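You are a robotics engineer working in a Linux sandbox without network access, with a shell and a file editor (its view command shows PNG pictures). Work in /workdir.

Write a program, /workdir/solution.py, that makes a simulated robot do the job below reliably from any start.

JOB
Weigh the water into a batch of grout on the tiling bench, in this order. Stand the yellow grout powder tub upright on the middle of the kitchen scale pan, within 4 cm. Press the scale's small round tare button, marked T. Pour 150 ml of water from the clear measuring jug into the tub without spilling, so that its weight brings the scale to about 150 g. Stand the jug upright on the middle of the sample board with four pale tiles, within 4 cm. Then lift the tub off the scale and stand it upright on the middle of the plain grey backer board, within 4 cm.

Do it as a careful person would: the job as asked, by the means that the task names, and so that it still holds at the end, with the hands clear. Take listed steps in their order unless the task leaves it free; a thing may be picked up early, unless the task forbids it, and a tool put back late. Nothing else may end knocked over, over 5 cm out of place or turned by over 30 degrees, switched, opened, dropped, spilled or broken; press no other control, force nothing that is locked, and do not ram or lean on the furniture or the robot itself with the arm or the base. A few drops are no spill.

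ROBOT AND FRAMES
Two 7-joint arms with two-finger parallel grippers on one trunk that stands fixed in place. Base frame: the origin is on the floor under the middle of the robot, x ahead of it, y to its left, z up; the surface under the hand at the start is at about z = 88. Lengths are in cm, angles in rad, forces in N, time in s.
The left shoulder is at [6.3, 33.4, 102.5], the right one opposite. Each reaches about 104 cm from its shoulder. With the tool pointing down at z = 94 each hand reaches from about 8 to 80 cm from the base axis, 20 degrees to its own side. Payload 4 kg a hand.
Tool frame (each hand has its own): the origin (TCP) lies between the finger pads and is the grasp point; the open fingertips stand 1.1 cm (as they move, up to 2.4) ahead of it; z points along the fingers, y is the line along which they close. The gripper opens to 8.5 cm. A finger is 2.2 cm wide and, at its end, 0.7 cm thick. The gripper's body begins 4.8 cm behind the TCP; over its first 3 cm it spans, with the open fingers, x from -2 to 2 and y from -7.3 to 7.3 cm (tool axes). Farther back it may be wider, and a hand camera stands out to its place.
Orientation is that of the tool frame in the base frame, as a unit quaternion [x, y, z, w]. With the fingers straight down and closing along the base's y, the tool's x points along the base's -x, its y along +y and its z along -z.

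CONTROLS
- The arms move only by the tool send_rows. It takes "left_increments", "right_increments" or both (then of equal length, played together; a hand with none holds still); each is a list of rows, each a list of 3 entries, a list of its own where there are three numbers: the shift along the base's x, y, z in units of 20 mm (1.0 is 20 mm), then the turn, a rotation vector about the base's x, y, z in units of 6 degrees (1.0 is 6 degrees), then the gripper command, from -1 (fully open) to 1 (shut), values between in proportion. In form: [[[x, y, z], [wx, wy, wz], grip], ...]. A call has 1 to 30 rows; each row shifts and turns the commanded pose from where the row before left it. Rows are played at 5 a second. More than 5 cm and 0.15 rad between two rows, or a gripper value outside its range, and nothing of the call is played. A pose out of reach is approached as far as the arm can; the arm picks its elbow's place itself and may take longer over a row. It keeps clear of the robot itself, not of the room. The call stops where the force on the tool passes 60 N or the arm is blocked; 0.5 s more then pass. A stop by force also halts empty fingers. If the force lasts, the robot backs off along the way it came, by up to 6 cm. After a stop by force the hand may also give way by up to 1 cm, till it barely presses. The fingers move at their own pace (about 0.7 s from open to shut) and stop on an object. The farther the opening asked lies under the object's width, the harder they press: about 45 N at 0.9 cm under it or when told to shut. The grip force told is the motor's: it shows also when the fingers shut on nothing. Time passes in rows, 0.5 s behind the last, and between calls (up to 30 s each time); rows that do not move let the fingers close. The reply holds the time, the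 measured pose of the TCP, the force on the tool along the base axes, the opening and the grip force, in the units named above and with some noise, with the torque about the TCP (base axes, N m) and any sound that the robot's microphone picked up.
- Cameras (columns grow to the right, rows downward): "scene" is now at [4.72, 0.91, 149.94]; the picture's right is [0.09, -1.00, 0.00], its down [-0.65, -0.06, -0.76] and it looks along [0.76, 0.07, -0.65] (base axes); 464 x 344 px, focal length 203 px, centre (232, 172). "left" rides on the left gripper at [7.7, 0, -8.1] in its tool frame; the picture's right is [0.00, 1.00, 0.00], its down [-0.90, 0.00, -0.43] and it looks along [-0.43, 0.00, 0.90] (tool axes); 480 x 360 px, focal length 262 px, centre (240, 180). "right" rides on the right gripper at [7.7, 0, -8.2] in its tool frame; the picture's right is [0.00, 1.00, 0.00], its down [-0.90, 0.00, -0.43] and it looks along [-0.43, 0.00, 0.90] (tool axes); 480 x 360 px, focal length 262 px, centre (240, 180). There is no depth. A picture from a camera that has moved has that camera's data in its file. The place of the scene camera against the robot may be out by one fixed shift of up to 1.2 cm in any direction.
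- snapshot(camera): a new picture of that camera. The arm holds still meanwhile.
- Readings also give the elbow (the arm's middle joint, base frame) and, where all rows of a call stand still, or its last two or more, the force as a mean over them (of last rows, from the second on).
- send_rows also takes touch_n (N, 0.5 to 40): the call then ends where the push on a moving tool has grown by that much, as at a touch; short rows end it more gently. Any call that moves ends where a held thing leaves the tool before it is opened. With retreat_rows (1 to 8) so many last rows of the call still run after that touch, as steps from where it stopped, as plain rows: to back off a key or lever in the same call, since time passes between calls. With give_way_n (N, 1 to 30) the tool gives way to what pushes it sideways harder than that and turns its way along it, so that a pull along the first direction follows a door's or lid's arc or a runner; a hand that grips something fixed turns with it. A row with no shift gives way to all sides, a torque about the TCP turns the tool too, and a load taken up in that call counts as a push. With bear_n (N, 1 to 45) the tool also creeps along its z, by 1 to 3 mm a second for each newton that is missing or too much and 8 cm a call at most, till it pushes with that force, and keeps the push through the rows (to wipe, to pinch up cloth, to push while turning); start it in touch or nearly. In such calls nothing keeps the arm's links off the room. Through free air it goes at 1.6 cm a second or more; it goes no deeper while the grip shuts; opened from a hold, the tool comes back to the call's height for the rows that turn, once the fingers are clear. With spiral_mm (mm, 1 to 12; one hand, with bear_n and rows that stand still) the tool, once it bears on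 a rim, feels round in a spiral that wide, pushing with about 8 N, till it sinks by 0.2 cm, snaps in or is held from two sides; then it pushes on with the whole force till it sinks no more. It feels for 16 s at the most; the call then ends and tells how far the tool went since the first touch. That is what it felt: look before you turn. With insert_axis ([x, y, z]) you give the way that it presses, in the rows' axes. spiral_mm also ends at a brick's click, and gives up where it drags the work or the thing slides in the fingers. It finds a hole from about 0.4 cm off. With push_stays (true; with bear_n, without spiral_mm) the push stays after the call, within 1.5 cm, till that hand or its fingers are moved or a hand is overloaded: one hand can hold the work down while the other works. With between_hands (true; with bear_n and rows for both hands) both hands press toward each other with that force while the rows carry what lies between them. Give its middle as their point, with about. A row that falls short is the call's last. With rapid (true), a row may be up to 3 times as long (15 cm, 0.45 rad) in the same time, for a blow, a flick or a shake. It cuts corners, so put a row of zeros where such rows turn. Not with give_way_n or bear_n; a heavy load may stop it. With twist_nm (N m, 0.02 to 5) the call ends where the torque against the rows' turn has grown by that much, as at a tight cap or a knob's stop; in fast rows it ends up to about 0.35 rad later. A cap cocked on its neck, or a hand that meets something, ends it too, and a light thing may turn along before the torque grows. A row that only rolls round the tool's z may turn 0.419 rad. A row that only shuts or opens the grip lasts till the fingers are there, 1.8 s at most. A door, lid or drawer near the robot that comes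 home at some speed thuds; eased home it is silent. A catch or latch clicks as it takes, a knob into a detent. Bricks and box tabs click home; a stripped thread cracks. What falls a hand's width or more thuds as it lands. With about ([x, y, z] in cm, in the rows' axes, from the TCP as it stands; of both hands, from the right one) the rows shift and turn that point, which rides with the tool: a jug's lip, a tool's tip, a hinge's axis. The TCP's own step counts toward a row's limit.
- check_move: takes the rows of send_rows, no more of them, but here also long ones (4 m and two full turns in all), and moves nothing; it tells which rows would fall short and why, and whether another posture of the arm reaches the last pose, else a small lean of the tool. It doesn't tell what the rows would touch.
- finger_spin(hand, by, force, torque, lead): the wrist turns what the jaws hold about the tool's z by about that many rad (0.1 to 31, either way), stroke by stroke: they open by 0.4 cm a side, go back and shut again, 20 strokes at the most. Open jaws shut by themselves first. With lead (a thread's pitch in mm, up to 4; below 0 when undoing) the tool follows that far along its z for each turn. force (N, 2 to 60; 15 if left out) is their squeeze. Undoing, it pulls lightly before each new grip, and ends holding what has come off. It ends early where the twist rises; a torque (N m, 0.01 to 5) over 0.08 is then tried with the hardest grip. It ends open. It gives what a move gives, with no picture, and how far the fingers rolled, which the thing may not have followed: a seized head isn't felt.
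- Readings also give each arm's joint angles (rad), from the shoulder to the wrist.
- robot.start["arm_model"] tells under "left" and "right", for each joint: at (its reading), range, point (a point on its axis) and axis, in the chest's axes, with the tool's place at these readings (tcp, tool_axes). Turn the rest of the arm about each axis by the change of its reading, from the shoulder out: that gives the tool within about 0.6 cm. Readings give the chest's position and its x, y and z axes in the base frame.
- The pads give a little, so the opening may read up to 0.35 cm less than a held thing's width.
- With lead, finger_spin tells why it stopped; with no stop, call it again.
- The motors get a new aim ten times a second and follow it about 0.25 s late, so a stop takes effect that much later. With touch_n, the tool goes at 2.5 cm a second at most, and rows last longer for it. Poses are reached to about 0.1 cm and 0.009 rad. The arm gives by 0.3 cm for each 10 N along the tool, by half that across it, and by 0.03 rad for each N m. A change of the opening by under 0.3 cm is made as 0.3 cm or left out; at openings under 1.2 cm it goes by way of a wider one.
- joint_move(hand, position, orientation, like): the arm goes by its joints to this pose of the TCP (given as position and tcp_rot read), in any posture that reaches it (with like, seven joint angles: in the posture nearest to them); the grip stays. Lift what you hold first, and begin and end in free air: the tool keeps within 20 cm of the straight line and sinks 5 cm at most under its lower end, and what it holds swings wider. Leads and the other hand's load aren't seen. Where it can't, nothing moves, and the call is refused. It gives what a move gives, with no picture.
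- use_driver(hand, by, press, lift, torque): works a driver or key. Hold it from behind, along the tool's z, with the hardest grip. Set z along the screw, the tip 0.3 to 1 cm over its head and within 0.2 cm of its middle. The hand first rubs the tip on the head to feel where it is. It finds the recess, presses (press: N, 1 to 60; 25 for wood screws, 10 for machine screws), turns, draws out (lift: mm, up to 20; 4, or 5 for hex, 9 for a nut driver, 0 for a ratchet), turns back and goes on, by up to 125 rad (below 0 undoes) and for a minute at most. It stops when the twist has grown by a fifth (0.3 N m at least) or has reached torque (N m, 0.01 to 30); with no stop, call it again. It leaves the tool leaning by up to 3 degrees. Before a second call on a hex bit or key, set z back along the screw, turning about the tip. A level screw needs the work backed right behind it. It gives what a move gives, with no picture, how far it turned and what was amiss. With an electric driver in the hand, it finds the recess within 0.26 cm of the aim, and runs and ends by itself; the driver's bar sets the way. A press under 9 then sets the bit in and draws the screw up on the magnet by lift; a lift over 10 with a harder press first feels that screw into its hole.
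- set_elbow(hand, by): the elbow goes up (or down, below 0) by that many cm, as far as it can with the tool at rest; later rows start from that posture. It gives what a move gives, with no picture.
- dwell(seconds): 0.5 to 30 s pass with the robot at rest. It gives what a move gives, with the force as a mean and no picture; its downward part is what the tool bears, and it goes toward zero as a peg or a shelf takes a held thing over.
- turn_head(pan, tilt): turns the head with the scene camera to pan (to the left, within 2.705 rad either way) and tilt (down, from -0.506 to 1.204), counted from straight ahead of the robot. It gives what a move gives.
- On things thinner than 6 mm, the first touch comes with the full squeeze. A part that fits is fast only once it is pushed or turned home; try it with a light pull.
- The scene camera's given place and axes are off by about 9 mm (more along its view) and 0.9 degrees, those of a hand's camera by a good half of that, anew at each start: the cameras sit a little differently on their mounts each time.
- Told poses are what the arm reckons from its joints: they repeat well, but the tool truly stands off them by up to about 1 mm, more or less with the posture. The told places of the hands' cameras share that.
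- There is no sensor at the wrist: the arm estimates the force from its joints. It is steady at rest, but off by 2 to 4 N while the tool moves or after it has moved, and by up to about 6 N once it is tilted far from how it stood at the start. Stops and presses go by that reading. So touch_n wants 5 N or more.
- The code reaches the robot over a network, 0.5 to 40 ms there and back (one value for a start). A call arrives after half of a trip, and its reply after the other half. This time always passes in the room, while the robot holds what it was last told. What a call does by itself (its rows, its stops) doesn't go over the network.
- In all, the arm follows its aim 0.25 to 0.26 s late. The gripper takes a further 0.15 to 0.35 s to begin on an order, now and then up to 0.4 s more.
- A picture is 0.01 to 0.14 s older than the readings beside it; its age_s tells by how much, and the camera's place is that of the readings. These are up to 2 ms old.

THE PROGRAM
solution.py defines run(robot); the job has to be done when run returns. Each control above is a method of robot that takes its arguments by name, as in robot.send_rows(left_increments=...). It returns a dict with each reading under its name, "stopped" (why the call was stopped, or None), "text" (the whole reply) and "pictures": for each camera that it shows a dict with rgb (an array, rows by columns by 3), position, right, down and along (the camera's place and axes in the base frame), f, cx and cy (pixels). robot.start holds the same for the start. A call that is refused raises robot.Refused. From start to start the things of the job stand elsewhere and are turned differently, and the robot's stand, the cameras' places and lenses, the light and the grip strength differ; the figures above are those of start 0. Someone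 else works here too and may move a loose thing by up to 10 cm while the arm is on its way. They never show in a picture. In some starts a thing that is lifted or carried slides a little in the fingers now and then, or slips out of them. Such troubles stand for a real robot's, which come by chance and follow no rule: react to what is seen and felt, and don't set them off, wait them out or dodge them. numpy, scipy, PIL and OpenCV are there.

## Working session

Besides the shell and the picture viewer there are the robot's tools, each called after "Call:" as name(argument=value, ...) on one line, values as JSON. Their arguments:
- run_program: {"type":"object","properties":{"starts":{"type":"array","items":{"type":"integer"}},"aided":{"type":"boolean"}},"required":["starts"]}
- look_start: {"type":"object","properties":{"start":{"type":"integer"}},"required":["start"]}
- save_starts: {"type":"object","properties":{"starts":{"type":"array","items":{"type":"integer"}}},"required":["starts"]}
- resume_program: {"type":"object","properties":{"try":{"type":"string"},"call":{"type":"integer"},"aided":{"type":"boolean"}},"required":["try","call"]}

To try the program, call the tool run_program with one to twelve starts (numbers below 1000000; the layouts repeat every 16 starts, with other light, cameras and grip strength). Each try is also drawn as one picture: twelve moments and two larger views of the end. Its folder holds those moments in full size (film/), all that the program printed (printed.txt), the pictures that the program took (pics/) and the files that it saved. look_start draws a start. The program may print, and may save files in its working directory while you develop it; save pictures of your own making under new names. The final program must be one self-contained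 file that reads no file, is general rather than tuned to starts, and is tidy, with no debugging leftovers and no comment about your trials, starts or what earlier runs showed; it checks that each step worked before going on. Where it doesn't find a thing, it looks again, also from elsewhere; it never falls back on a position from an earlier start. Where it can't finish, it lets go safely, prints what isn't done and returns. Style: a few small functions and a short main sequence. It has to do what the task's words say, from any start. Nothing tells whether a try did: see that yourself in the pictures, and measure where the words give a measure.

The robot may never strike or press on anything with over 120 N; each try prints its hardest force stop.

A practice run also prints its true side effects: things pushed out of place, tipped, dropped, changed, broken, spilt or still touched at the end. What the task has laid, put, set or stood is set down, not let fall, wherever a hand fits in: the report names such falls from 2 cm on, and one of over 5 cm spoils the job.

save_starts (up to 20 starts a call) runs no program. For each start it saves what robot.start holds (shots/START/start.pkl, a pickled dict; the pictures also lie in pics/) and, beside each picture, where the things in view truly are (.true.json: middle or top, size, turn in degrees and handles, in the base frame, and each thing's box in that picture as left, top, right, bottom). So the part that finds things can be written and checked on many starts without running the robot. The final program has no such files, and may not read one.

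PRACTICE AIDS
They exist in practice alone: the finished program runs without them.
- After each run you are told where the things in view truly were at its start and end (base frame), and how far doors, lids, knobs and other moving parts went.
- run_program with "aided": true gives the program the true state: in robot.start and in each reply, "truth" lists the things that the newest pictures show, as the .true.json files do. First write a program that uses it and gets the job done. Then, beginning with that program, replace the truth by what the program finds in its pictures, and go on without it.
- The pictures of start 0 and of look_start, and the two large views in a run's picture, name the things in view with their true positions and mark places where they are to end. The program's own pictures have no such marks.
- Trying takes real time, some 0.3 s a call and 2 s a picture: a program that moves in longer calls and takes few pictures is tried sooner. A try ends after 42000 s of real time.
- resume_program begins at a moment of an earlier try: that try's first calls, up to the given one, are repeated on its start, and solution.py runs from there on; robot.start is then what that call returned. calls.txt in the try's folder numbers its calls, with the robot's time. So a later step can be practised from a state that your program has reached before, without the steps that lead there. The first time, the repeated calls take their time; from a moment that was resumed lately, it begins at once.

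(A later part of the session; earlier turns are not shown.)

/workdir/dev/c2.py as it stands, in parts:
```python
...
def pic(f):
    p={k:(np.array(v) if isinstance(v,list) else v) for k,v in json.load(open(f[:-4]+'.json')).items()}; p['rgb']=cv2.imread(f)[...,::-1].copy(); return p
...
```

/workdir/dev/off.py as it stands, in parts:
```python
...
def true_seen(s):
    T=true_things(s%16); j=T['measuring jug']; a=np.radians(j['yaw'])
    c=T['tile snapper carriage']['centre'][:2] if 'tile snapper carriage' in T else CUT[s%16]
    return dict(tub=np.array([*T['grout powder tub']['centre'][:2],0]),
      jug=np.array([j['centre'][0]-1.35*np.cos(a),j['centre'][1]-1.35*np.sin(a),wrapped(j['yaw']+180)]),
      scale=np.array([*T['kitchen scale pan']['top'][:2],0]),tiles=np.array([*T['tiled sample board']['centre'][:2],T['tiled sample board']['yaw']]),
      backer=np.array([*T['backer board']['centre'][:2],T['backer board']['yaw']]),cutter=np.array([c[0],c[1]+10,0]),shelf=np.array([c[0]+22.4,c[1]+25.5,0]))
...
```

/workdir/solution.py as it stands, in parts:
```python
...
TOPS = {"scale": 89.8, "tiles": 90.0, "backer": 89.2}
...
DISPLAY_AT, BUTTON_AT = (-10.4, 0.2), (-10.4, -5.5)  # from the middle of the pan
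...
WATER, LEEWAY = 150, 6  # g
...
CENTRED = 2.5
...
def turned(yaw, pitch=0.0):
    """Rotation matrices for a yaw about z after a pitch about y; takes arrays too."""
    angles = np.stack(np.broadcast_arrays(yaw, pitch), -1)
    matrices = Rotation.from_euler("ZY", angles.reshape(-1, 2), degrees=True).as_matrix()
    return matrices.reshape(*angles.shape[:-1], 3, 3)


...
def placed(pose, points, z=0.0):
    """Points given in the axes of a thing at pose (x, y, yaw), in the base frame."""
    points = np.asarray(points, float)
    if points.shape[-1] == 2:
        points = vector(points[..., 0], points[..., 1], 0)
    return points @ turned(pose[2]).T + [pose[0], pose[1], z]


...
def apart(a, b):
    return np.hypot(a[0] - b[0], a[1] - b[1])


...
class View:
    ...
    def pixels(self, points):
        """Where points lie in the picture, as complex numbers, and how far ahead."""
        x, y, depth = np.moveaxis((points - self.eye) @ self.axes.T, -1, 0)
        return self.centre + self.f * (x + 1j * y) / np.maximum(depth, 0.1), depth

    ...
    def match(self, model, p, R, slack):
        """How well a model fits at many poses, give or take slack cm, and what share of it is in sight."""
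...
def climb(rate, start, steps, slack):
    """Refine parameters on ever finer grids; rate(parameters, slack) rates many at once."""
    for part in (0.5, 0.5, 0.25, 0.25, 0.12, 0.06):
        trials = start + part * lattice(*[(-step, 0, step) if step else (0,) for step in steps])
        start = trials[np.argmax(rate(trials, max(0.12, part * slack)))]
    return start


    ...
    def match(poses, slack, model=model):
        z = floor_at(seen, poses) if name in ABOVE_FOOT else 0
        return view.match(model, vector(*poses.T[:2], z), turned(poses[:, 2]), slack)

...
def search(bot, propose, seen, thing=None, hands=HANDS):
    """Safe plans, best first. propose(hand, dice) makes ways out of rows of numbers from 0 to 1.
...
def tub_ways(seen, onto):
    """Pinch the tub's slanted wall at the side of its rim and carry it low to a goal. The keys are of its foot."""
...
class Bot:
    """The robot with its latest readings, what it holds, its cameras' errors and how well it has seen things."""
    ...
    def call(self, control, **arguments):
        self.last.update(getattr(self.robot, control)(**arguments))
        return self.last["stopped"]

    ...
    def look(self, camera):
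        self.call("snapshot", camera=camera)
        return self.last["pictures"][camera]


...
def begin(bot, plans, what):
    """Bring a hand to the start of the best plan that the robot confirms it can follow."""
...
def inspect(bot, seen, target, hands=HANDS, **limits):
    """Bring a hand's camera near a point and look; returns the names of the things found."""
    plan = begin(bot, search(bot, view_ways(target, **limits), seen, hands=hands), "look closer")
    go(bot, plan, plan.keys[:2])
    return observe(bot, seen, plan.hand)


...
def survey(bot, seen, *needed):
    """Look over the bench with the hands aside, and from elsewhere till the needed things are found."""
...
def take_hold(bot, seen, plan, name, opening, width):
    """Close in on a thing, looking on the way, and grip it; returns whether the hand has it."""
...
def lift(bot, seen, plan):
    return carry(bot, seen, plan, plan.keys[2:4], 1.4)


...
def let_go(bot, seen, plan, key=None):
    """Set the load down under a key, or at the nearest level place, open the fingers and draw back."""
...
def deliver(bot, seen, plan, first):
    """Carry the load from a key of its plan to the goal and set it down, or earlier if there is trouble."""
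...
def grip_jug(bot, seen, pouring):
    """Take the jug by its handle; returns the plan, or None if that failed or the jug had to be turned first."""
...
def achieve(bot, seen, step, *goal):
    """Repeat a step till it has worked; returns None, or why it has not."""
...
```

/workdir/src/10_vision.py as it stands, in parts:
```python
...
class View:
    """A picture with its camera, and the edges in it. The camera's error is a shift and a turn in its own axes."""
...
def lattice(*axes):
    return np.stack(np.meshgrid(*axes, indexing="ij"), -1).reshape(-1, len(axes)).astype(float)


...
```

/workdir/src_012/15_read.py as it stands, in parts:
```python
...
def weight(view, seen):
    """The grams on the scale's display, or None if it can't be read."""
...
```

View /workdir/dev/m2.png

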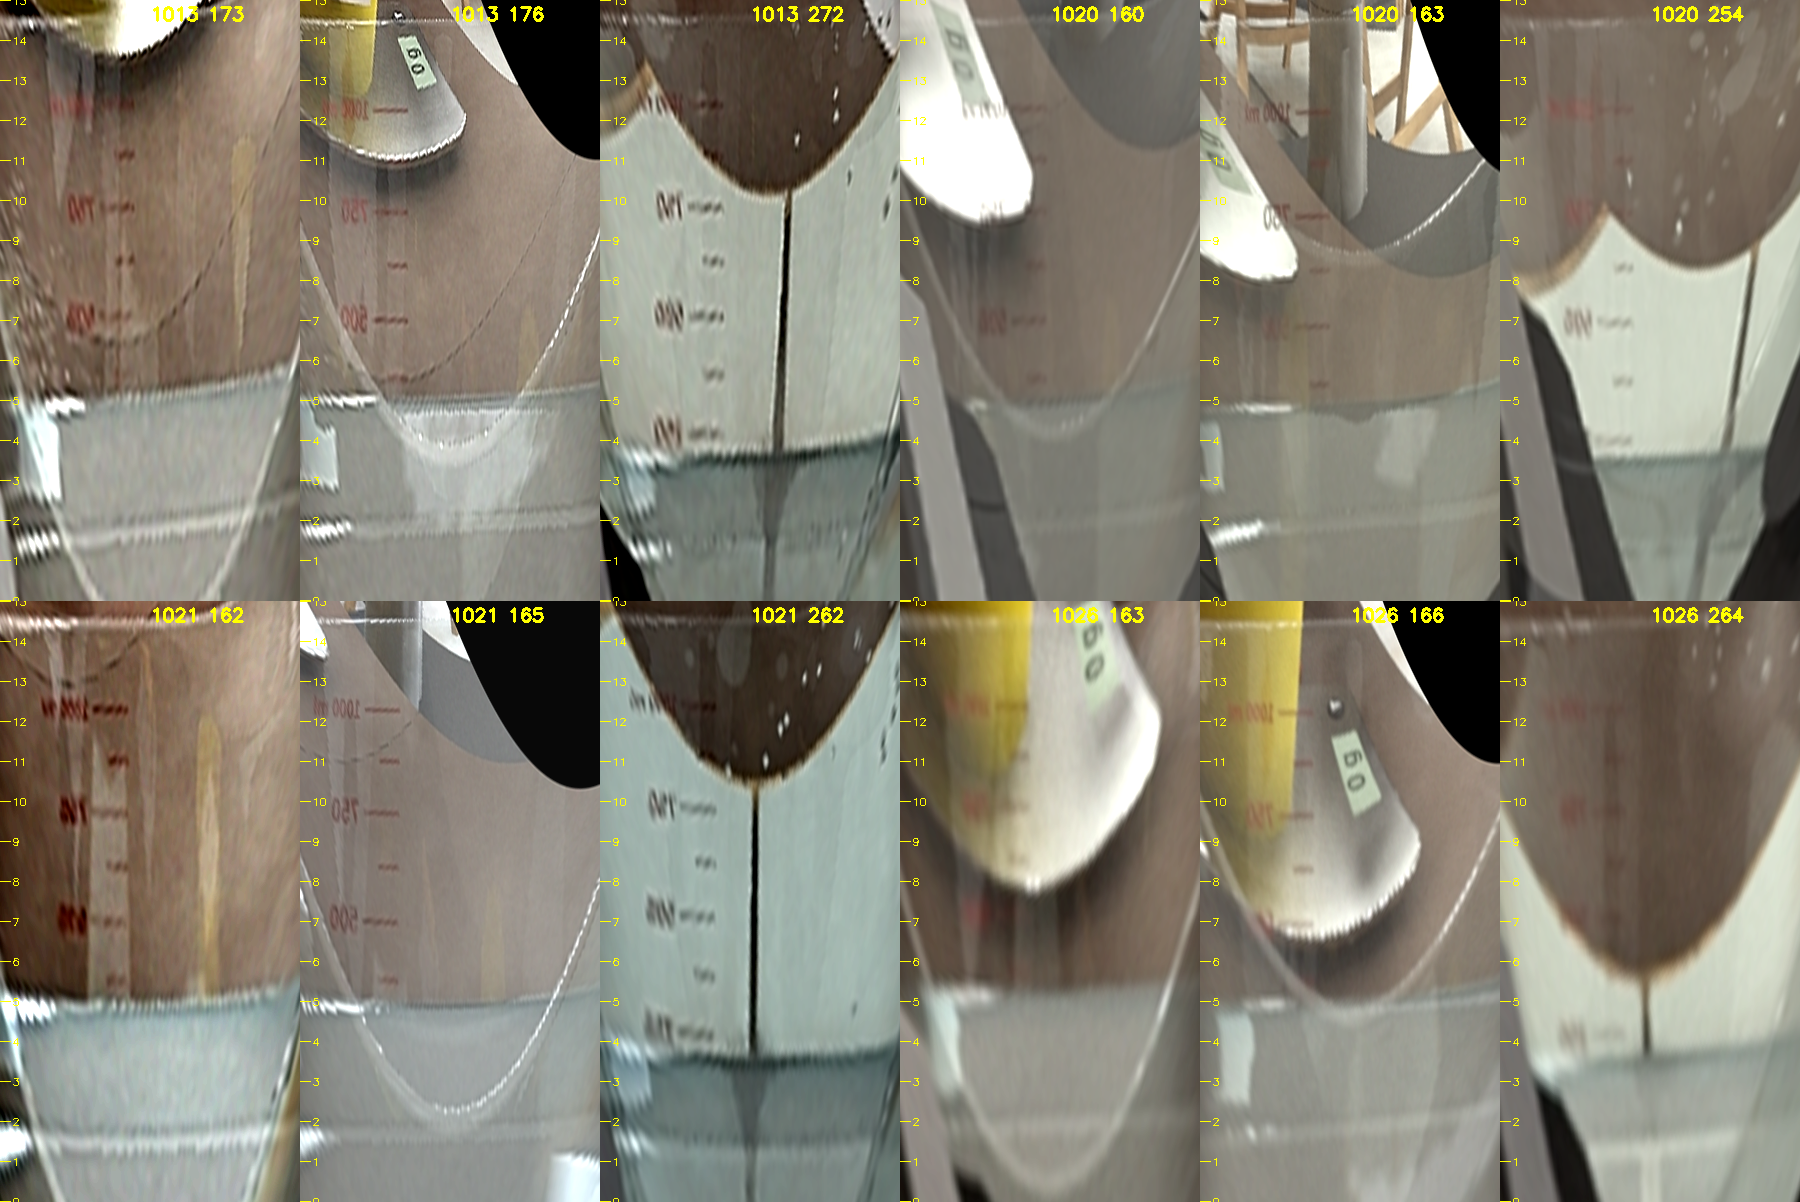

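```bash
cd /workdir; sed -n 170,240p runs/016_start1020/calls.txt | cut -c1-200; cat runs/016_start1020/printed.txt; ls runs | tr '\n' ' '; grep -n "def pour_key" -A14 src/20_plan.py
```

```text
170 276.7 s send_rows
171 276.7 s snapshot
172 277.5 s send_rows
173 277.5 s snapshot
174 278.3 s send_rows
175 278.4 s snapshot
176 279.2 s send_rows
177 279.2 s snapshot
178 280.0 s send_rows
179 280.0 s snapshot
180 280.8 s send_rows
181 280.8 s snapshot
182 281.6 s send_rows
183 281.7 s snapshot
184 282.5 s send_rows
185 282.5 s snapshot
186 283.3 s send_rows
187 283.3 s snapshot
188 284.1 s send_rows
189 284.1 s snapshot
190 285.0 s send_rows
191 285.0 s snapshot
192 285.8 s send_rows
193 285.8 s snapshot
194 286.6 s send_rows
195 286.6 s snapshot
196 287.4 s send_rows
197 287.5 s snapshot
198 288.3 s send_rows
199 288.3 s snapshot
200 289.1 s send_rows
201 289.1 s snapshot
202 289.9 s send_rows
203 290.0 s snapshot
204 291.4 s send_rows
205 292.7 s dwell
206 292.7 s snapshot
207 296.1 s send_rows
208 297.7 s send_rows
209 297.7 s snapshot
210 297.8 s snapshot
211 299.7 s send_rows
212 299.8 s snapshot
213 299.9 s snapshot
214 301.8 s send_rows
215 301.8 s snapshot
216 301.9 s snapshot
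217 304.4 s send_rows
218 304.4 s snapshot
219 304.6 s snapshot
220 306.3 s send_rows
221 306.3 s snapshot
222 306.4 s snapshot
223 306.8 s snapshot
224 308.1 s send_rows
225 310.4 s send_rows
226 311.7 s send_rows
227 313.0 s send_rows
228 315.3 s send_rows
229 315.3 s snapshot
230 317.0 s send_rows
231 317.9 s send_rows
232 329.3 s joint_move
233 330.0 s send_rows
234 331.5 s send_rows
235 336.7 s joint_move
236 336.7 s snapshot
237 337.4 s snapshot
238 347.7 s joint_move
239 347.7 s check_move
240 349.0 s send_rows
The scale shows 156 g.
002_start13 003_start9 004_start9 005_start3 006_start13 007_start0 007_start1 007_start2 007_start4 007_start5 007_start6 007_start7 007_start8 008_start10 008_start101 008_start11 008_start12 008_start14 008_start15 008_start204 008_start29 008_start3 008_start318 008_start6 008_start9 009_start16 009_start21 010_start16 010_start17 010_start18 010_start19 010_start20 010_start22 010_start23 010_start24 011_start25 011_start26 011_start27 011_start28 011_start30 011_start31 011_start37 011_start50 011_start67 011_start84 012_start26 012_start38 012_start39 012_start40 012_start41 012_start43 012_start44 012_start45 012_start47 012_start48 012_start49 012_start50 013_start32 013_start33 013_start35 013_start36 013_start42 013_start45 013_start46 013_start50 013_start53 013_start55 013_start57 013_start59 014_start35 015_start35 016_start1013 016_start1017 016_start1018 016_start1019 016_start1020 016_start1021 016_start1022 016_start1023 016_start1024 016_start1025 016_start1026 016_start1027 231:def pour_key(tub, yaw, pitch):
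232-    """The key of the jug's lip at a pitch; POUR_PATH holds pitch, reach from the tub's axis, height over its rim."""
233-    ahead, up = (np.interp(pitch, POUR_PATH[:, 0], column) for column in POUR_PATH.T[1:])
234-    lip = rotate(turned(yaw), vector(ahead, 0, up)) + [tub[0], tub[1], TOPS["scale"] + TUB_HEIGHT]
235-    return vector(*np.moveaxis(lip, -1, 0), yaw, pitch)
236-
237-
238-def standing_key(place, foot, yaw):
239-    """The key of the jug's lip when the jug stands upright at a place."""
240-    lip = rotate(turned(yaw), [JUG_LIP, 0, JUG_HEIGHT]) + [place[0], place[1], foot]
241-    return vector(*np.moveaxis(lip, -1, 0), yaw, 0)
242-
243-
244-def jug_ways(seen, pouring, any_yaw=False):
245-    """Take the handle's upright bar from the side, pour if asked, and go to the tiles. The keys are of the lip."""
```

```bash
cd /workdir && cat src/20_plan.py
```

```text
# ---------------------------------------------------------------- planning

# Balls (x, y, z, radius) that cover the hand, in the tool frame, and what it carries.
HAND_BALLS = np.array([[0, 0, 0.5, 1.7], [0, 2, -3, 2.3], [0, -2, -3, 2.3], [0, 3.8, -7.5, 2.9], [0, -3.8, -7.5, 2.9],
                       [0, 0, -12, 4.2], [0, 0, -17, 4.7], [0, 0, -22.5, 4.8],
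                       [8.3, 0, -9.5, 2.3], [5.5, 2.5, -17, 3], [5.5, -2.5, -17, 3]])
TUB_BALLS = np.array([[0, 0, 5, 5.3], [0, 0, 9.5, 6]])
JUG_BALLS = np.array([[-JUG_LIP, 0, -10, 5], [-JUG_LIP, 0, -3.5, 5.8], [-1.5, 0, -1, 1.7]])
CAMERA_AT = np.array([7.7, 0, -8.1])
DICE = 9  # the numbers that make up a way


class Arm:
    """Kinematics of one arm, for many postures at once."""

    def __init__(self, start, hand):
        model = start["arm_model"][hand]
        chest, axes = np.array(start["chest position"]), np.array(start["chest axes"])
        self.side = HANDS[hand]
        self.at, self.limits = np.array(model["at"]), np.array(model["range"]).T
        self.axis = np.array(model["axis"]) @ axes
        self.axis /= np.linalg.norm(self.axis, axis=1, keepdims=True)
        self.point = chest + np.array([*model["point"], model["tcp"]]) @ axes
        self.tool = Rotation.from_matrix((np.array(model["tool_axes"]) @ axes).T).as_matrix()

    def forward(self, q):
        """The points of the joints and the TCP, the joints' axes and the tool's rotation."""
        R = np.broadcast_to(np.eye(3), (len(q), 3, 3))
        points, axes = [np.broadcast_to(self.point[0], (len(q), 3))], []
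        for j, K in enumerate(np.cross(np.eye(3), self.axis[:, None])):
            angle = (q[:, j] - self.at[j])[:, None, None]
            axes.append(R @ self.axis[j])
            R = R @ (np.eye(3) + np.sin(angle) * K + (1 - np.cos(angle)) * (K @ K))
            points.append(points[-1] + R @ (self.point[j + 1] - self.point[j]))
        return np.stack(points, 1), np.stack(axes, 1), R @ self.tool

    def follow(self, q, p, R, steps):
        """Move postures toward tool poses, elbow up; returns them and how far they fall short."""
        for _ in range(steps):
            points, axes, tool = self.forward(q)
            twist = Rotation.from_matrix(R @ tool.transpose(0, 2, 1)).as_rotvec()
            error = np.hstack([(p - points[:, 7]) / 30, twist])
            size = np.linalg.norm(error, axis=1, keepdims=True)
            J = np.concatenate([np.cross(axes, points[:, 7:] - points[:, :7]) / 30, axes], 2)
            Jt = J.transpose(0, 2, 1)
            rise = np.cross(axes, points[:, 3:4] - points[:, :7])[..., 2] * (np.arange(7) < 3) / 150
            wanted = error / np.maximum(1, size / 0.5) - rotate(Jt, rise)
            q = q + rise + (J @ np.linalg.solve(Jt @ J + 1e-3 * np.eye(6), wanted[..., None]))[..., 0]
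        return q, size[:, 0]

    def posture(self, p, R, other_wrist):
        """Elbow-up postures for tool poses, with either of the wrist's two solutions."""
        reach = p - 28 * R[:, :, 2] - self.point[1]
        q = vector(-self.side * np.arctan2(reach[:, 1], reach[:, 0]), 0.3, 0, 1.6, 0, 0.8, 0)
        q, short = self.follow(q, p, R, 25)
        swap = (q[:, 5] < 0) != other_wrist
        q[swap] = q[swap] * [1, 1, 1, 1, 1, -1, 1] + [0, 0, 0, 0, np.pi, 0, np.pi]
        return wrapped(q, 2 * np.pi), short

    def balls(self, q):
        """Balls that cover the arm and its hand."""
        points, _, R = self.forward(q)
        shoulder, elbow, wrist = points[:, 1], points[:, 3], points[:, 5]
        arm = [(shoulder + (elbow - shoulder) * t, r) for t, r in ((0, 7), (0.33, 5.5), (0.66, 5.5), (1, 7.5))]
        arm += [(elbow + (wrist - elbow) * t, r) for t, r in ((0.35, 5), (0.68, 5), (1, 6.3))]
        arm = np.stack([vector(*centre.T, r) for centre, r in arm], 1)
        return np.concatenate([arm, carried(HAND_BALLS, points[:, 7], R)], 1)

    def slack(self, q):
        """How far postures stay from the ends of the joints and from a stretched elbow."""
        return np.minimum(np.minimum(q - self.limits[0], self.limits[1] - q).min(-1), q[..., 3] - 0.25)


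def carried(balls, p, R):
    centres = p[..., None, :] + balls[:, :3] @ np.swapaxes(R, -1, -2)
    return np.concatenate([centres, np.broadcast_to(balls[:, 3:], (*centres.shape[:-1], 1))], -1)


def block(x, y, z, radius=0.0):
    """An obstacle: a box over the given ranges, widened sideways by a radius."""
    return np.array([np.mean(x), np.mean(y), np.mean(z), np.ptp(x) / 2, np.ptp(y) / 2, np.ptp(z) / 2, radius])


def clearance(balls, blocks, others=()):
    """The least gap of each set of balls to the blocks and to other balls."""
    x, y, z, r = np.moveaxis(balls.astype(np.float32), -1, 0).copy()
    gap = np.full(x.shape, 50, np.float32)
    for cx, cy, cz, hx, hy, hz, radius in np.array(blocks, np.float32).reshape(-1, 7):
        side = np.sqrt(np.maximum(abs(x - cx) - hx, 0) ** 2 + np.maximum(abs(y - cy) - hy, 0) ** 2) - radius
        gap = np.minimum(gap, np.sqrt(np.maximum(side, 0) ** 2 + np.maximum(abs(z - cz) - hz, 0) ** 2))
    for cx, cy, cz, radius in np.array(others, np.float32).reshape(-1, 4):
        gap = np.minimum(gap, np.sqrt((x - cx) ** 2 + (y - cy) ** 2 + (z - cz) ** 2) - radius)
    return (gap - r).min(-1)


def obstacles(seen, without=None):
    """The room and the things on the bench as blocks."""
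    blocks = [block((0, 150), (-150, 150), (0, BENCH)), block(0, 0, (0, 140), 6), block(0, 0, (138, 165), 11)]
    if "shelf" in seen:
        x, y = seen["shelf"][:2]
        blocks += [block((x + 17, 150), (-150, 150), (0, 200)), block((x - 2, 150), (-150, y + 2), (SHELF_UNDER, 200)),
                   block((x + 9, 150), (-150, y + 2), (109, 200))]
    if "cutter" in seen:
        x, y = seen["cutter"][:2]
        blocks += [block((x - 10, x + 10), (-150, y), (0, 91)), block((x - 6, x + 6), (-150, y - 1.5), (0, 102)),
                   block((x - 2, x + 2), (-150, y - 10), (0, 109.5), 2), block((x, x + 22), (-150, y - 15), (0, 108))]
    if without != "tub" and "tub" in seen:
        blocks.append(block(*seen["tub"][:2], (0, floor_at(seen, seen["tub"]) + TUB_HEIGHT), 6))
    if without != "jug" and "jug" in seen:
        top = floor_at(seen, seen["jug"]) + JUG_HEIGHT
        for along, radius in ((0, 5.8), (5, 2.5), (-8.5, 1.8)):
            blocks.append(block(*placed(seen["jug"], (along, 0))[:2], (0, top), radius))
    return blocks


def between(keys, step, turn):
    """Fill in a path of keys (x, y, z, yaw, pitch) along its last axis but one; also gives each one's place in it."""
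    change = np.diff(keys, axis=-2)
    need = np.maximum(np.linalg.norm(change[..., :3], axis=-1) / step, np.linalg.norm(change[..., 3:], axis=-1) / turn)
    counts = np.ceil(need.reshape(-1, need.shape[-1]).max(0) + 1e-6).astype(int)
    legs = np.repeat(np.arange(len(counts)), counts)
    part = np.concatenate([np.arange(1, n + 1) / n for n in counts])
    return keys[..., legs, :] + change[..., legs, :] * part[:, None], legs + part


def tool_poses(keys, offset, frame):
    """Tool poses for keys of a point that rides with the tool; offset and frame give the tool in that point's axes."""
    R = turned(keys[..., 3], keys[..., 4])
    return keys[..., :3] + rotate(R, offset), R @ frame


def rate_paths(bot, hand, other_wrist, way, seen, thing):
    """Rate many ways of one hand by their clearance and the slack left in the joints."""
    arm, count = bot.arms[hand], len(way.keys)
    others, blocks = bot.balls(bot.other(hand)), obstacles(seen, thing)
    q, short = arm.posture(*tool_poses(way.keys[:, 0], way.offset, way.frame), other_wrist)
    swing = bot.joints(hand) + (q - bot.joints(hand))[:, None] * np.linspace(0.2, 1, 7)[:, None]
    gap = clearance(arm.balls(swing.reshape(-1, 7)), obstacles(seen), others).reshape(count, -1).min(1) - 1.5
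    path = [(q, gap, short)]
    keys, places = between(way.keys, 7, 18)
    p, R = tool_poses(keys, way.offset[:, None], way.frame[:, None])
    for k, place in enumerate(places):
        q, short = arm.follow(q, p[:, k], R[:, k], 3)
        gap = clearance(arm.balls(q), blocks, others)
        if any(low <= place <= high for low, high in way.loaded):
            load = carried(way.load, keys[:, k, :3], turned(keys[:, k, 3], keys[:, k, 4]))
            gap = np.minimum(gap, clearance(load, blocks[1:], others))
        path.append((q, gap, short))
    postures, gap, short = (np.stack(each, 1) for each in zip(*path))
    slack, travel = arm.slack(postures), abs(np.diff(postures, axis=1)).sum((1, 2))
    margin = np.minimum(np.minimum(gap, slack * 15), (0.03 - short) * 250)
    safety = margin.min(1)
    score = (np.clip(safety, -3, 4) + 3 * np.clip(margin, -30, 2).mean(1) + 0.1 * np.minimum(gap.min(1), 8)
             + np.minimum(slack.min(1), 0.5) - 0.04 * travel - way.cost)
    return [SimpleNamespace(hand=hand, score=score[i], safety=safety[i], posture=postures[i, 0], keys=way.keys[i],
                            offset=way.offset[i], frame=way.frame[i]) for i in range(count)]


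def search(bot, propose, seen, thing=None, hands=HANDS):
    """Safe plans, best first. propose(hand, dice) makes ways out of rows of numbers from 0 to 1.

    The best of many random throws are varied, each for itself, in ever fewer lines and ever more finely."""
    found, planned_for = [], dict(seen)
    for hand, other_wrist in product(hands, (False, True)):
        dice = bot.random.random((300, 1, DICE))
        for lines, spread in ((20, 0.2), (15, 0.13), (8, 0.08), (4, 0.04), (1, 0)):
            throws = dice.reshape(-1, DICE)
            plans = rate_paths(bot, hand, other_wrist, propose(hand, throws.T), seen, thing)
            for plan, thrown in zip(plans, throws):
                plan.propose, plan.dice, plan.seen = propose, thrown, planned_for
            found += [plan for plan in plans if plan.safety > 0.3]
            scores = np.reshape([plan.score for plan in plans], dice.shape[:2])
            best = dice[np.arange(len(dice)), scores.argmax(1)][np.argsort(-scores.max(1))[:lines], None]
            dice = np.clip(np.hstack([best, best + bot.random.normal(0, spread, (lines, 120 // lines, DICE))]), 0, 1)
    return sorted(found, key=lambda plan: -plan.score)


def refresh(plan):
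    """Lay a plan's keys out anew for where things were last seen."""
    plan.keys = plan.propose(plan.hand, plan.dice[:, None]).keys[0]


def span(die, low, high):
    return low + (high - low) * die


def outward(hand, place):
    """The yaw from a shoulder toward a place."""
    return bearing([place[0] - 6.3, place[1] - 33.4 * HANDS[hand]])


def stack_keys(*keys):
    return np.stack(np.broadcast_arrays(*keys), 1)


def shifted(key, shift):
    return key + np.concatenate([shift, np.zeros((*np.shape(shift)[:-1], 2))], -1)


def halfway(a, b, die_x, die_y):
    return shifted((a + b) / 2, 25 * vector(2 * die_x - 1, 2 * die_y - 1, 0) ** 3)


def tub_ways(seen, onto):
    """Pinch the tub's slanted wall at the side of its rim and carry it low to a goal. The keys are of its foot."""
    def propose(hand, dice):
        tub, goal = seen["tub"], seen[onto]
        lean, side, flipped = span(dice[0], 28, 58), np.where(dice[1] < 0.5, 1, -1), dice[2] < 0.3
        frame = Rotation.from_euler("x", -5.5 * side[:, None], degrees=True).as_matrix() @ tool_frame(0, lean, flipped)
        depth = np.interp(lean, [35, 45, 58], [2.2, 1.5, 0.4])
        offset = vector(0.2, side * (5.7 - 0.1 * depth), TUB_HEIGHT - depth)
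        yaw_from = outward(hand, tub) + span(dice[3], -100, 100)
        yaw_to = outward(hand, goal) + span(dice[4], -100, 100)
        pick, put = vector(*tub[:2], floor_at(seen, tub), yaw_from, 0), vector(*goal[:2], TOPS[onto], yaw_to, 0)
        lifted, over = vector(*tub[:2], CARRY, yaw_from, 0), vector(*goal[:2], TOPS[onto] + 3, yaw_to, 0)
        back_from, back_to = (rotate(turned(yaw), [-1, 0, 0]) for yaw in (yaw_from, yaw_to))
        keys = stack_keys(shifted(pick, 9 * back_from + [0, 0, 13]), shifted(pick, 2 * back_from + [0, 0, 6]), pick,
                          lifted, halfway(lifted, over, *dice[5:7]), over, put,
                          shifted(put, 2 * back_to + [0, 0, 5]), shifted(put, 14 * back_to + [0, 0, 6]))
        detour = np.linalg.norm(np.diff(keys[:, 3:6, :2], axis=1), axis=2).sum(1)
        return SimpleNamespace(keys=keys, offset=offset, frame=frame, load=TUB_BALLS, loaded=[(3.3, 5)],
                               cost=0.02 * detour + 0.3 * flipped - 0.7 * depth)
    return propose


POUR_PATH = np.array([[0, -9, 6], [30, -3.5, 5], [45, -2.2, 4.4], [55, -1.8, 3.4], [65, -1.8, 2.9], [100, -1.8, 2.6]])


def pour_key(tub, yaw, pitch):
    """The key of the jug's lip at a pitch; POUR_PATH holds pitch, reach from the tub's axis, height over its rim."""
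    ahead, up = (np.interp(pitch, POUR_PATH[:, 0], column) for column in POUR_PATH.T[1:])
    lip = rotate(turned(yaw), vector(ahead, 0, up)) + [tub[0], tub[1], TOPS["scale"] + TUB_HEIGHT]
    return vector(*np.moveaxis(lip, -1, 0), yaw, pitch)


def standing_key(place, foot, yaw):
    """The key of the jug's lip when the jug stands upright at a place."""
    lip = rotate(turned(yaw), [JUG_LIP, 0, JUG_HEIGHT]) + [place[0], place[1], foot]
    return vector(*np.moveaxis(lip, -1, 0), yaw, 0)


def jug_ways(seen, pouring, any_yaw=False):
    """Take the handle's upright bar from the side, pour if asked, and go to the tiles. The keys are of the lip."""
    def propose(hand, dice):
        lean, side = span(dice[0], 58, 80), np.where(dice[1] < 0.5, 90, -90)
        frame = turned(0, -3) @ tool_frame(side, lean)
        offset = [-JUG_LIP - JUG_BAR, 0, 9.3 - JUG_HEIGHT] - 0.9 * frame[:, :, 2]
        start = outward(hand, seen["jug"])
        yaw_from = start - side + (span(dice[8], -90, 90) if any_yaw else wrapped(seen["jug"][2] + side - start))
        yaw_pour = np.where(side > 0, span(dice[2], -180, -130), span(dice[2], -40, -8))
        yaw_to = outward(hand, seen["tiles"]) + span(dice[3], -110, 60) - side
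        pick = standing_key(seen["jug"], floor_at(seen, seen["jug"]), yaw_from)
        put = standing_key(seen["tiles"], TOPS["tiles"], yaw_to)
        lifted, over = standing_key(seen["jug"], CARRY, yaw_from), standing_key(seen["tiles"], CARRY + 0.5, yaw_to)
        back_from, back_to = (-rotate(turned(yaw), frame[:, :, 2]) for yaw in (yaw_from, yaw_to))
        if pouring:
            ready = pour_key(seen["tub"], yaw_pour, 0)
            tilts = [pour_key(seen["tub"], yaw_pour, pitch) for pitch in (45, 85, 45)]
            middle = [halfway(lifted, ready, *dice[4:6]), ready, *tilts, ready, halfway(ready, over, *dice[6:8])]
        else:
            middle = [halfway(lifted, over, *dice[4:6])]
        keys = stack_keys(shifted(pick, 12 * back_from + [0, 0, 8]), shifted(pick, 6 * back_from), pick, lifted,
                          *middle, over, put, shifted(put, 6 * back_to), shifted(put, 10 * back_to + [0, 0, 9]))
        detour = np.linalg.norm(np.diff(keys[:, 3:-3, :2], axis=1), axis=2).sum(1)
        loaded = [(3.3, 4.7), (9.3, 11)] if pouring else [(3.3, 5)]
        return SimpleNamespace(keys=keys, offset=offset, frame=frame, load=JUG_BALLS, loaded=loaded,
                               cost=0.015 * detour + 0.01 * abs(wrapped(yaw_from - seen["jug"][2])))
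    return propose


def turn_ways(seen, yaw):
    """Pinch the handle from above and turn the jug where it stands. The keys are of its foot."""
    def propose(hand, dice):
        lean = span(dice[0], -6, 20)
        frame = tool_frame(0, lean, dice[1] < 0.5)
        turn = wrapped(yaw - seen["jug"][2])
        turn = np.where(dice[2] < 0.7, turn, turn - 360 * np.sign(turn))
        foot = floor_at(seen, seen["jug"])
        pick, put = (vector(*seen["jug"][:2], foot, seen["jug"][2] + part * turn, 0) for part in (0, 1))
        up = np.array([0, 0, 1.0])
        keys = stack_keys(shifted(pick, 15 * up), shifted(pick, 8 * up), pick, put, shifted(put, 10 * up))
        return SimpleNamespace(keys=keys, offset=vector(-9.0, 0, np.full(len(turn), 11.3)), frame=frame,
                               loaded=[], cost=0.005 * abs(turn) + 0.1 * np.maximum(0, 5 - lean))
    return propose


def button_ways(seen):
    """Come down on the tare button with shut fingers. The keys are of the fingertips' lowest edge."""
    def propose(hand, dice):
        button = placed(seen["scale"], BUTTON_AT, BUTTON_TOP)
        lean, flipped = span(dice[0], 8, 22), dice[1] < 0.5
        yaw = seen["scale"][2] + span(dice[2], -70, 110)
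        frame = tool_frame(0, lean, flipped)
        offset = -2.4 * frame[:, :, 2] + rotate(turned(0, -lean), [0.8, 0, 0])
        on, back = vector(*button, yaw, 0), -rotate(turned(yaw), frame[:, :, 2])
        keys = stack_keys(shifted(on, 17 * back), shifted(on, 4 * back), shifted(on, np.array([0, 0, 1.5])))
        return SimpleNamespace(keys=keys, offset=offset, frame=frame, loaded=[], cost=0.02 * lean)
    return propose


def view_ways(target, yaws=(-70, 70), leans=(5, 35), distances=(32, 42), keep_right=100):
    """Point a hand's camera at a target, with the fingers right of a given y. The keys are of the camera."""
    def propose(hand, dice):
        yaw, lean, distance = span(dice[0], *yaws), span(dice[1], *leans), span(dice[2], *distances)
        camera = target - tool_frame(yaw, lean)[:, :, 2] * distance[:, None]
        flipped = dice[3] < 0.3
        frame = tool_frame(span(dice[4], -20, 20), lean + np.where(flipped, -1, 1) * span(dice[5], 10, 22), flipped)
        key = vector(*camera.T, yaw, 0)
        keys = stack_keys(shifted(key, np.array([0, 0, 8.0])), key)
        inward = (camera + rotate(turned(yaw) @ frame, [0, 0, 2] - CAMERA_AT))[:, 1] - keep_right
        return SimpleNamespace(keys=keys, offset=-frame @ CAMERA_AT, frame=frame, loaded=[],
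                               cost=0.1 * distance + 0.5 * np.maximum(inward, 0))
    return propose
```

```bash
cd /workdir && cat > dev/l5.py <<'EOF'
exec(open('dev/c4.py').read().split("if __name__")[0])
def cavity(r0,r1,z0=0.4):
    g=lattice(np.arange(-6,6,.08),np.arange(-6,6,.08),np.arange(z0,14.5,.08))+.04
    return g[np.hypot(g[:,0],g[:,1])<r0+(r1-r0)*g[:,2]/14.5]
def vol(c,pitch,lip):
    a=np.radians(pitch); h=-(c[:,0]-lip[0])*np.sin(a)+(c[:,2]-lip[1])*np.cos(a)
    return (h<0).sum()*.08**3
if __name__=='__main__':
  for r0,r1 in ((4.3,5.55),(4.6,5.7)):
    c=cavity(r0,r1); print(r0,r1,'total',len(c)*.08**3,'below z',[(z,round((c[:,2]<z).sum()*.08**3)) for z in (3.65,4.1,5.05,5.55,7,9.75,12.3)])
    for lip in ((7.3,14.5),(5.7,14.5),(5.4,12)): print('  ',lip,[(p,round(vol(c,p,lip))) for p in range(50,90,4)])
  for run in sorted(glob.glob('runs/016_*')):
    fs=[f for f in sorted(glob.glob(run+'/pics/*.png')) if '/000_' not in f]; cams=[f.split('_')[-1][0] for f in fs]
    groups=[list(g) for _,g in itertools.groupby(range(len(fs)),key=lambda i:cams[i])]; g=max(groups,key=len)
    seen=true_seen(int(run.split('start')[1]))
    W=[weight(View(pic(fs[i]),np.zeros(6)),seen) for i in g][1:]
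    pitch,grams,hist,t,out=36,W[0],[(0,W[0])],0,[]
    for w in W[1:-1]:
        flow=max(0,grams-hist[-3:][0][1])/max(0.8,hist[-1][0]-hist[-3:][0][0])
        step=np.clip((150-grams-1.8*flow)/70,0.25 if flow<3 else 0,2 if grams<3 else 1)
        pitch+=step; t+=0.83
        if w is not None: grams=w; hist.append((t,w))
        if grams>0: out.append(f'{pitch:.1f}:{w}')
    print(run[-4:],' '.join(out),'|',W[-1])
EOF
python dev/l5.py
```

```text
4.3 5.55 total 1093.2367360000003 below z [(3.65, 206), (4.1, 233), (5.05, 300), (5.55, 334), (7, 440), (9.75, 662), (12.3, 884)]
   (7.3, 14.5) [(50, 376), (54, 290), (58, 210), (62, 140), (66, 82), (70, 38), (74, 9), (78, 0), (82, 0), (86, 0)]
   (5.7, 14.5) [(50, 521), (54, 447), (58, 366), (62, 286), (66, 213), (70, 147), (74, 89), (78, 42), (82, 9), (86, 0)]
   (5.4, 12) [(50, 358), (54, 298), (58, 239), (62, 186), (66, 138), (70, 95), (74, 59), (78, 29), (82, 7), (86, 0)]
4.6 5.7 total 1192.1408000000001 below z [(3.65, 233), (4.1, 263), (5.05, 337), (5.55, 375), (7, 491), (9.75, 732), (12.3, 970)]
   (7.3, 14.5) [(50, 419), (54, 326), (58, 240), (62, 165), (66, 102), (70, 52), (74, 17), (78, 1), (82, 0), (86, 0)]
   (5.7, 14.5) [(50, 577), (54, 496), (58, 409), (62, 324), (66, 246), (70, 175), (74, 113), (78, 60), (82, 20), (86, 0)]
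   (5.4, 12) [(50, 400), (54, 334), (58, 272), (62, 215), (66, 164), (70, 118), (74, 78), (78, 44), (82, 17), (86, 2)]
1013 58.0:3 59.0:16 60.0:24 61.0:43 62.0:56 62.8:80 63.3:100 63.3:111 63.4:118 63.6:124 63.7:134 63.7:139 63.7:143 63.7:151 | 156
1017 60.0:17 61.0:32 62.0:51 62.9:70 63.4:93 63.6:106 63.7:113 63.9:129 63.9:132 63.9:138 63.9:143 63.9:148 | 151
1018 60.0:8 61.0:40 61.9:51 62.7:72 63.3:88 63.6:108 63.6:122 63.6:131 63.6:135 63.6:141 63.6:149 | 155
1019 60.0:6 61.0:45 61.8:43 62.7:67 63.6:96 63.6:113 63.6:119 63.6:127 63.8:132 63.8:142 63.8:151 | 155
1020 58.0:4 61.0:8 62.0:42 62.9:71 63.0:95 63.0:114 63.0:117 63.2:120 63.5:126 63.7:133 63.8:143 63.8:150 | 156
1021 60.0:10 61.0:28 62.0:44 63.0:69 63.5:100 63.5:116 63.5:121 63.6:125 63.8:129 64.0:136 64.0:142 64.0:151 | 160
1022 60.0:27 61.0:46 61.8:63 62.5:86 62.8:102 62.8:111 63.0:123 63.1:127 63.1:131 63.3:136 63.4:146 | 152
1023 60.0:7 61.0:19 62.0:36 63.0:66 63.5:93 63.5:110 63.5:115 63.6:120 63.9:124 64.1:133 64.2:141 64.2:147 | 153
1024 60.0:10 61.0:37 62.0:51 62.8:79 63.1:99 63.1:115 63.1:125 63.1:129 63.2:131 63.4:136 63.5:141 63.5:145 | 156
1025 60.0:3 61.0:24 62.0:40 63.0:63 63.6:90 63.7:105 63.7:112 63.9:129 63.9:136 63.9:142 63.9:148 | 152
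1026 60.0:16 61.0:37 62.0:48 63.0:68 63.7:94 63.7:112 63.7:119 63.8:121 64.1:129 64.2:141 64.2:145 | 149
1027 58.0:2 60.0:35 61.0:39 62.0:67 62.7:89 62.8:101 63.0:114 63.1:127 63.1:137 63.1:138 63.1:142 63.1:147 | 155
```

```bash
cd /workdir && cat build.sh dev/e7.py dev/nopour.py && python - <<'EOF'
exec(open('dev/off.py').read())
for s in range(16):
    S=true_seen(s); print(s,{k:S[k].round(0).tolist() for k in ('tub','jug','scale','tiles','cutter')})
EOF
nproc; free -g | head -2
```

```text
#!/bin/sh
cd /workdir; cat src/*.py "$@" > solution.py; python3 -m py_compile solution.py; rm -rf __pycache__


import pickle, traceback, time, sys
np.set_printoptions(precision=1,suppress=True,linewidth=170)
NAMES=dict(tub='grout powder tub',jug='measuring jug',scale='kitchen scale pan',tiles='tiled sample board',backer='backer board',cutter='tile snapper carriage')
LOG=[]; ST={}; FULL=open('full.txt','w')
def tag():
    tags=[]; f=sys._getframe()
    while f and f.f_code.co_name!='run': tags.append(f.f_code.co_name); f=f.f_back
    return '/'.join(t for t in tags[::-1] if t[0] not in '<_' and t not in('tag','say','observe','notice','view_of','look','call','play'))
def say(loud,*a):
    s=f"{ST['bot'].last['time']:.0f}s "+' '.join(str(x) for x in a); print(s,file=FULL,flush=True)
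    if loud: print(s[:150])
def tpose(k,t):
    c=t.get('centre',t.get('top')); a=np.radians(t.get('yaw',0))
    if k=='jug': return np.array([c[0]-1.35*np.cos(a),c[1]-1.35*np.sin(a),wrapped(t['yaw']+180)])
    if k=='cutter': return np.array([c[0],c[1]+10,0])
    if k=='scale': return np.array([c[0],c[1],wrapped(t['yaw']+90)])
    return np.array([c[0],c[1],t['yaw']*(k!='tub')],float)
_look=Bot.look
def _look2(bot,cam):
    pic=_look(bot,cam); p=bot.plan
    LOG.append(dict(cam=cam,tag=tag(),read={k:v for k,v in bot.last.items() if k not in('pictures','arm_model','text')},seen=dict(ST.get('seen',{})),held=bot.held,errors=dict(bot.errors),doubts=dict(bot.doubts),**(dict(offset=p.offset,frame=p.frame) if bot.held else {})))
    return pic
Bot.look=_look2
_notice=notice
def notice(bot,seen,cam):
    ST['seen']=seen; old=dict(seen); found=_notice(bot,seen,cam); line=[]
    for k in seen:
        t=next((t for t in bot.last.get('truth',[]) if t['name']==NAMES.get(k)),None); new=k not in old or seen[k] is not old[k]
        if t and k!=bot.held:
            d=seen[k]-tpose(k,t); d[2]=wrapped(d[2],360 if k=='jug' else 180); line.append(f"{k}{'*'*new}{'?'*(k not in found)} {d}")
            if 'get_bearings' not in tag() and (apart(d,(0,0))>1.5 or k=='jug' and abs(d[2])>12 and 'jug/take' in tag()) and ST.get(k)!=tuple(d.round()): ST[k]=tuple(d.round()); say(1,'WRONG',k,d,cam,tag()[-36:])
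        if k in old and apart(seen[k],old[k])>2 and 'get_bearings' not in tag(): say(1,'moved',k,seen[k]-old[k],cam,tag()[-36:])
    say(0,len(LOG)-1,cam,tag(),*line)
    return found
_well=well_held
def well_held(bot,plan):
    ok=_well(bot,plan); say(not ok,'held',ok,bot.held,f"sunk {plan.sunk:.1f} op {bot.last[plan.hand+'_opening']}",tag()[-30:]); return ok
_take=take_hold
def take_hold(bot,seen,plan,*a):
    ok=_take(bot,seen,plan,*a); say(not ok,'take',ok,a[0],plan.hand,f"safety {plan.safety:.1f} op {bot.last[plan.hand+'_opening']} f {bot.last[plan.hand+'_grasp_force']:.0f}"); return ok
_read=read_scale
def read_scale(bot,seen):
    w=_read(bot,seen); p=bot.plan; more=''
    if bot.held=='jug':
        foot,R=load_pose(bot,p); more=f"pitch {getattr(p,'pitch',0):.1f} meas {np.degrees(np.arcsin(-R[2,0])):.1f} lip {foot+R@ABOVE_FOOT['jug']-[*seen['tub'][:2],101.8]} op {bot.last['left_opening']}"
        ST.setdefault('pour',[]).append(f"{getattr(p,'pitch',0):.0f}:{w}")
    say(0,f"({bot.last['time']:.1f}) weight",w,more); return w
_call=Bot.call
def _call2(bot,control,**k):
    ST['bot']=bot; s=_call(bot,control,**k)
    if s and ('as much as was asked' not in s or k.get('touch_n')==15): say(1,control,s[:70],tag()[-30:])
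    return s
Bot.call=_call2
_begin=begin
def begin(bot,plans,what):
    try: p=_begin(bot,plans,what)
    except Trouble: say(1,'NO PLAN',what,len(plans)); raise
    if p is not plans[0] or p.safety<1.5: say(1,'plan',what,plans.index(p) if 0 else '',f'safety {p.safety:.1f} best {plans[0].safety:.1f}')
    return p
_settle=settle_for
def settle_for(bot,plan):
    k=plan.keys[2].copy(); ok=_settle(bot,plan); say(1,'settle',ok,plan.keys[2]-k,bot.pose(plan.hand)[0]-tool_poses(k,plan.offset,plan.frame)[0]); return ok
_run=run
def _run2(robot):
    t0=time.time()
    try: _run(robot)
    except Exception: print(traceback.format_exc()[-500:])
    print(' '.join(ST.get('pour',[]))[-260:])
    pickle.dump(LOG,open('log.pkl','wb')); say(1,'end',len(LOG),'pics',round(time.time()-t0),'s real')
run=_run2

def pour(bot,seen,plan):
    observe(bot,seen,'right'); plan.pitch=0; w=read_scale(bot,seen)
    for a in(20,21,22,23,24,25,26): tilt(bot,seen,plan,a); read_scale(bot,seen)
    tilt(bot,seen,plan,0,4); return 150 if w is not None and not changed(plan.seen,seen) else None
0 {'tub': [75.0, -5.0, 0.0], 'jug': [49.0, -2.0, -14.0], 'scale': [57.0, -23.0, 0.0], 'tiles': [55.0, 29.0, -7.0], 'cutter': [60.0, -38.0, 0.0]}
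1 {'tub': [73.0, 8.0, 0.0], 'jug': [41.0, -7.0, 143.0], 'scale': [47.0, -29.0, 0.0], 'tiles': [48.0, 26.0, -84.0], 'cutter': [50.0, -43.0, 0.0]}
2 {'tub': [71.0, -17.0, 0.0], 'jug': [39.0, -20.0, -140.0], 'scale': [42.0, -40.0, 0.0], 'tiles': [34.0, 32.0, 5.0], 'cutter': [45.0, -48.0, 0.0]}
3 {'tub': [80.0, 3.0, 0.0], 'jug': [39.0, -14.0, 4.0], 'scale': [47.0, -32.0, 0.0], 'tiles': [46.0, 17.0, 81.0], 'cutter': [50.0, -43.0, 0.0]}
4 {'tub': [76.0, 1.0, 0.0], 'jug': [37.0, 6.0, -168.0], 'scale': [42.0, -17.0, 0.0], 'tiles': [36.0, 36.0, -174.0], 'cutter': [45.0, -43.0, 0.0]}
5 {'tub': [69.0, -4.0, 0.0], 'jug': [48.0, -10.0, 133.0], 'scale': [47.0, -38.0, 0.0], 'tiles': [38.0, 22.0, 78.0], 'cutter': [50.0, -48.0, 0.0]}
6 {'tub': [69.0, 20.0, 0.0], 'jug': [42.0, -4.0, -2.0], 'scale': [52.0, -24.0, 0.0], 'tiles': [47.0, 26.0, 90.0], 'cutter': [55.0, -38.0, 0.0]}
7 {'tub': [64.0, 0.0, 0.0], 'jug': [40.0, -9.0, -16.0], 'scale': [47.0, -27.0, 0.0], 'tiles': [42.0, 39.0, 13.0], 'cutter': [50.0, -38.0, 0.0]}
8 {'tub': [84.0, 10.0, 0.0], 'jug': [40.0, -0.0, 35.0], 'scale': [44.0, -23.0, 0.0], 'tiles': [37.0, 29.0, -86.0], 'cutter': [50.0, -38.0, 0.0]}
9 {'tub': [79.0, -11.0, 0.0], 'jug': [47.0, -14.0, -69.0], 'scale': [47.0, -34.0, 0.0], 'tiles': [44.0, 22.0, -99.0], 'cutter': [50.0, -43.0, 0.0]}
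10 {'tub': [74.0, -10.0, 0.0], 'jug': [49.0, -13.0, -4.0], 'scale': [47.0, -35.0, 0.0], 'tiles': [48.0, 25.0, -87.0], 'cutter': [50.0, -48.0, 0.0]}
11 {'tub': [77.0, -4.0, 0.0], 'jug': [53.0, -18.0, -36.0], 'scale': [47.0, -39.0, 0.0], 'tiles': [40.0, 18.0, -62.0], 'cutter': [50.0, -48.0, 0.0]}
12 {'tub': [82.0, 14.0, 0.0], 'jug': [44.0, 10.0, 33.0], 'scale': [47.0, -13.0, 0.0], 'tiles': [42.0, 37.0, 90.0], 'cutter': [50.0, -38.0, 0.0]}
13 {'tub': [69.0, 1.0, 0.0], 'jug': [43.0, 2.0, 98.0], 'scale': [42.0, -28.0, 0.0], 'tiles': [40.0, 28.0, -93.0], 'cutter': [45.0, -43.0, 0.0]}
14 {'tub': [69.0, -2.0, 0.0], 'jug': [39.0, -1.0, 173.0], 'scale': [42.0, -23.0, 0.0], 'tiles': [35.0, 23.0, -168.0], 'cutter': [45.0, -48.0, 0.0]}
15 {'tub': [55.0, 12.0, 0.0], 'jug': [40.0, 13.0, 90.0], 'scale': [47.0, -10.0, 0.0], 'tiles': [40.0, 43.0, 174.0], 'cutter': [50.0, -38.0, 0.0]}
2
               total        used        free      shared  buff/cache   available
Mem:               3           0           3           0           0           3
```

```bash
cd /workdir && cat > dev/x1.py <<'EOF'


# experiment: weigh the jug before and after, and the tub after setting it back
ALL_AT = [(69, 20), (84, 10)]
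DRY = True
def shot(bot, seen, label, n=1):
    inspect(bot, seen, placed(seen["scale"], DISPLAY_AT, TOPS["scale"]), ["right"], yaws=(-30, 60), leans=(15, 40), distances=(28, 36))
    watch(bot, seen, label, n)
def watch(bot, seen, label, n):
    ws = []
    for k in range(n):
        if k: bot.call("dwell", seconds=1.5)
        p = bot.look("right"); v = View(p, bot.errors["right"]); ws.append(weight(v, seen))
        sc = climb(lambda P, s: v.match(scale_model, P * [1, 1, 0], turned(P[:, 2]), s)[0], seen["scale"], (2, 2, 3), 2)
        px = v.pixels(placed(sc, np.array(DISPLAY_AT) - (lattice(range(60), range(140)) - [30, 70]) / 18, TOPS["scale"]))[0].reshape(60, 140)
        im = np.vstack([np.zeros((16, 140, 3), np.uint8), cv2.remap(np.asarray(p["rgb"])[..., ::-1].copy(), px.real.astype("f"), px.imag.astype("f"), cv2.INTER_CUBIC)])
        cv2.putText(im, f"{label} {bot.last['time']:.0f}s", (2, 12), 0, 0.42, (0, 255, 255)); CROPS.append(im)
    cv2.imwrite("display.png", np.hstack(CROPS))
    print(f"{bot.last['time']:.0f}s", label, ws, flush=True)
CROPS = []
GOAL = ["tiles"]
def jug_to(bot, seen, goal):
    GOAL[0] = goal
    survey(bot, seen, "jug", goal)
    if apart(seen["jug"], seen[goal]) < CENTRED:
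        return True
    plan = grip_jug(bot, seen, False)
    if plan:
        deliver(bot, seen, plan, 3 if lift(bot, seen, plan) else None)
    return False
def set_back(bot, seen):
    survey(bot, seen)
    plan = begin(bot, search(bot, tub_ways(seen, "scale"), seen, "tub"), "move the tub")
    if take_hold(bot, seen, plan, "tub", 3.6, (0.56, 1.8)):
        lift(bot, seen, plan); let_go(bot, seen, plan, plan.keys[3]); return True
    return False
_pour = pour
def pour(bot, seen, plan):
    if DRY: return 150
    grams = _pour(bot, seen, plan); watch(bot, seen, "poured", 4); return 1000
def run(robot):
    global WATER
    bot, seen = Bot(robot), {}
    tub = next(t["centre"] for t in robot.start["truth"] if "tub" in t["name"])
    if any(apart(tub, a) < 1.5 for a in ALL_AT): WATER = 1000
    def do(*a):
        why = achieve(bot, seen, *a)
        if why: print("FAILED", a[0].__name__, why)
    do(get_bearings); do(jug_to, "scale"); shot(bot, seen, "jug0", 2); do(jug_to, "tiles")
    do(stand_tub, "scale"); shot(bot, seen, "tub", 1); do(tare); do(add_water)
    for k in range(2):
        shot(bot, seen, "before", 2); do(set_back); shot(bot, seen, "setback", 3)
    do(stand_tub, "backer"); do(jug_to, "scale"); shot(bot, seen, "jug1", 4)
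EOF
cat > dev/mkx.sh <<'EOF'
#!/bin/sh
cd /workdir; ./build.sh "$@"
python3 - <<'PY'
s=open('solution.py').read()
a=s.index('def jug_ways'); b=s.index('def turn_ways')
s=s[:a]+s[a:b].replace('"tiles"','GOAL[0]')+s[b:]
open('solution.py','w').write(s)
PY
EOF
chmod +x dev/mkx.sh; dev/mkx.sh dev/x1.py
```

```text
(no output)
```

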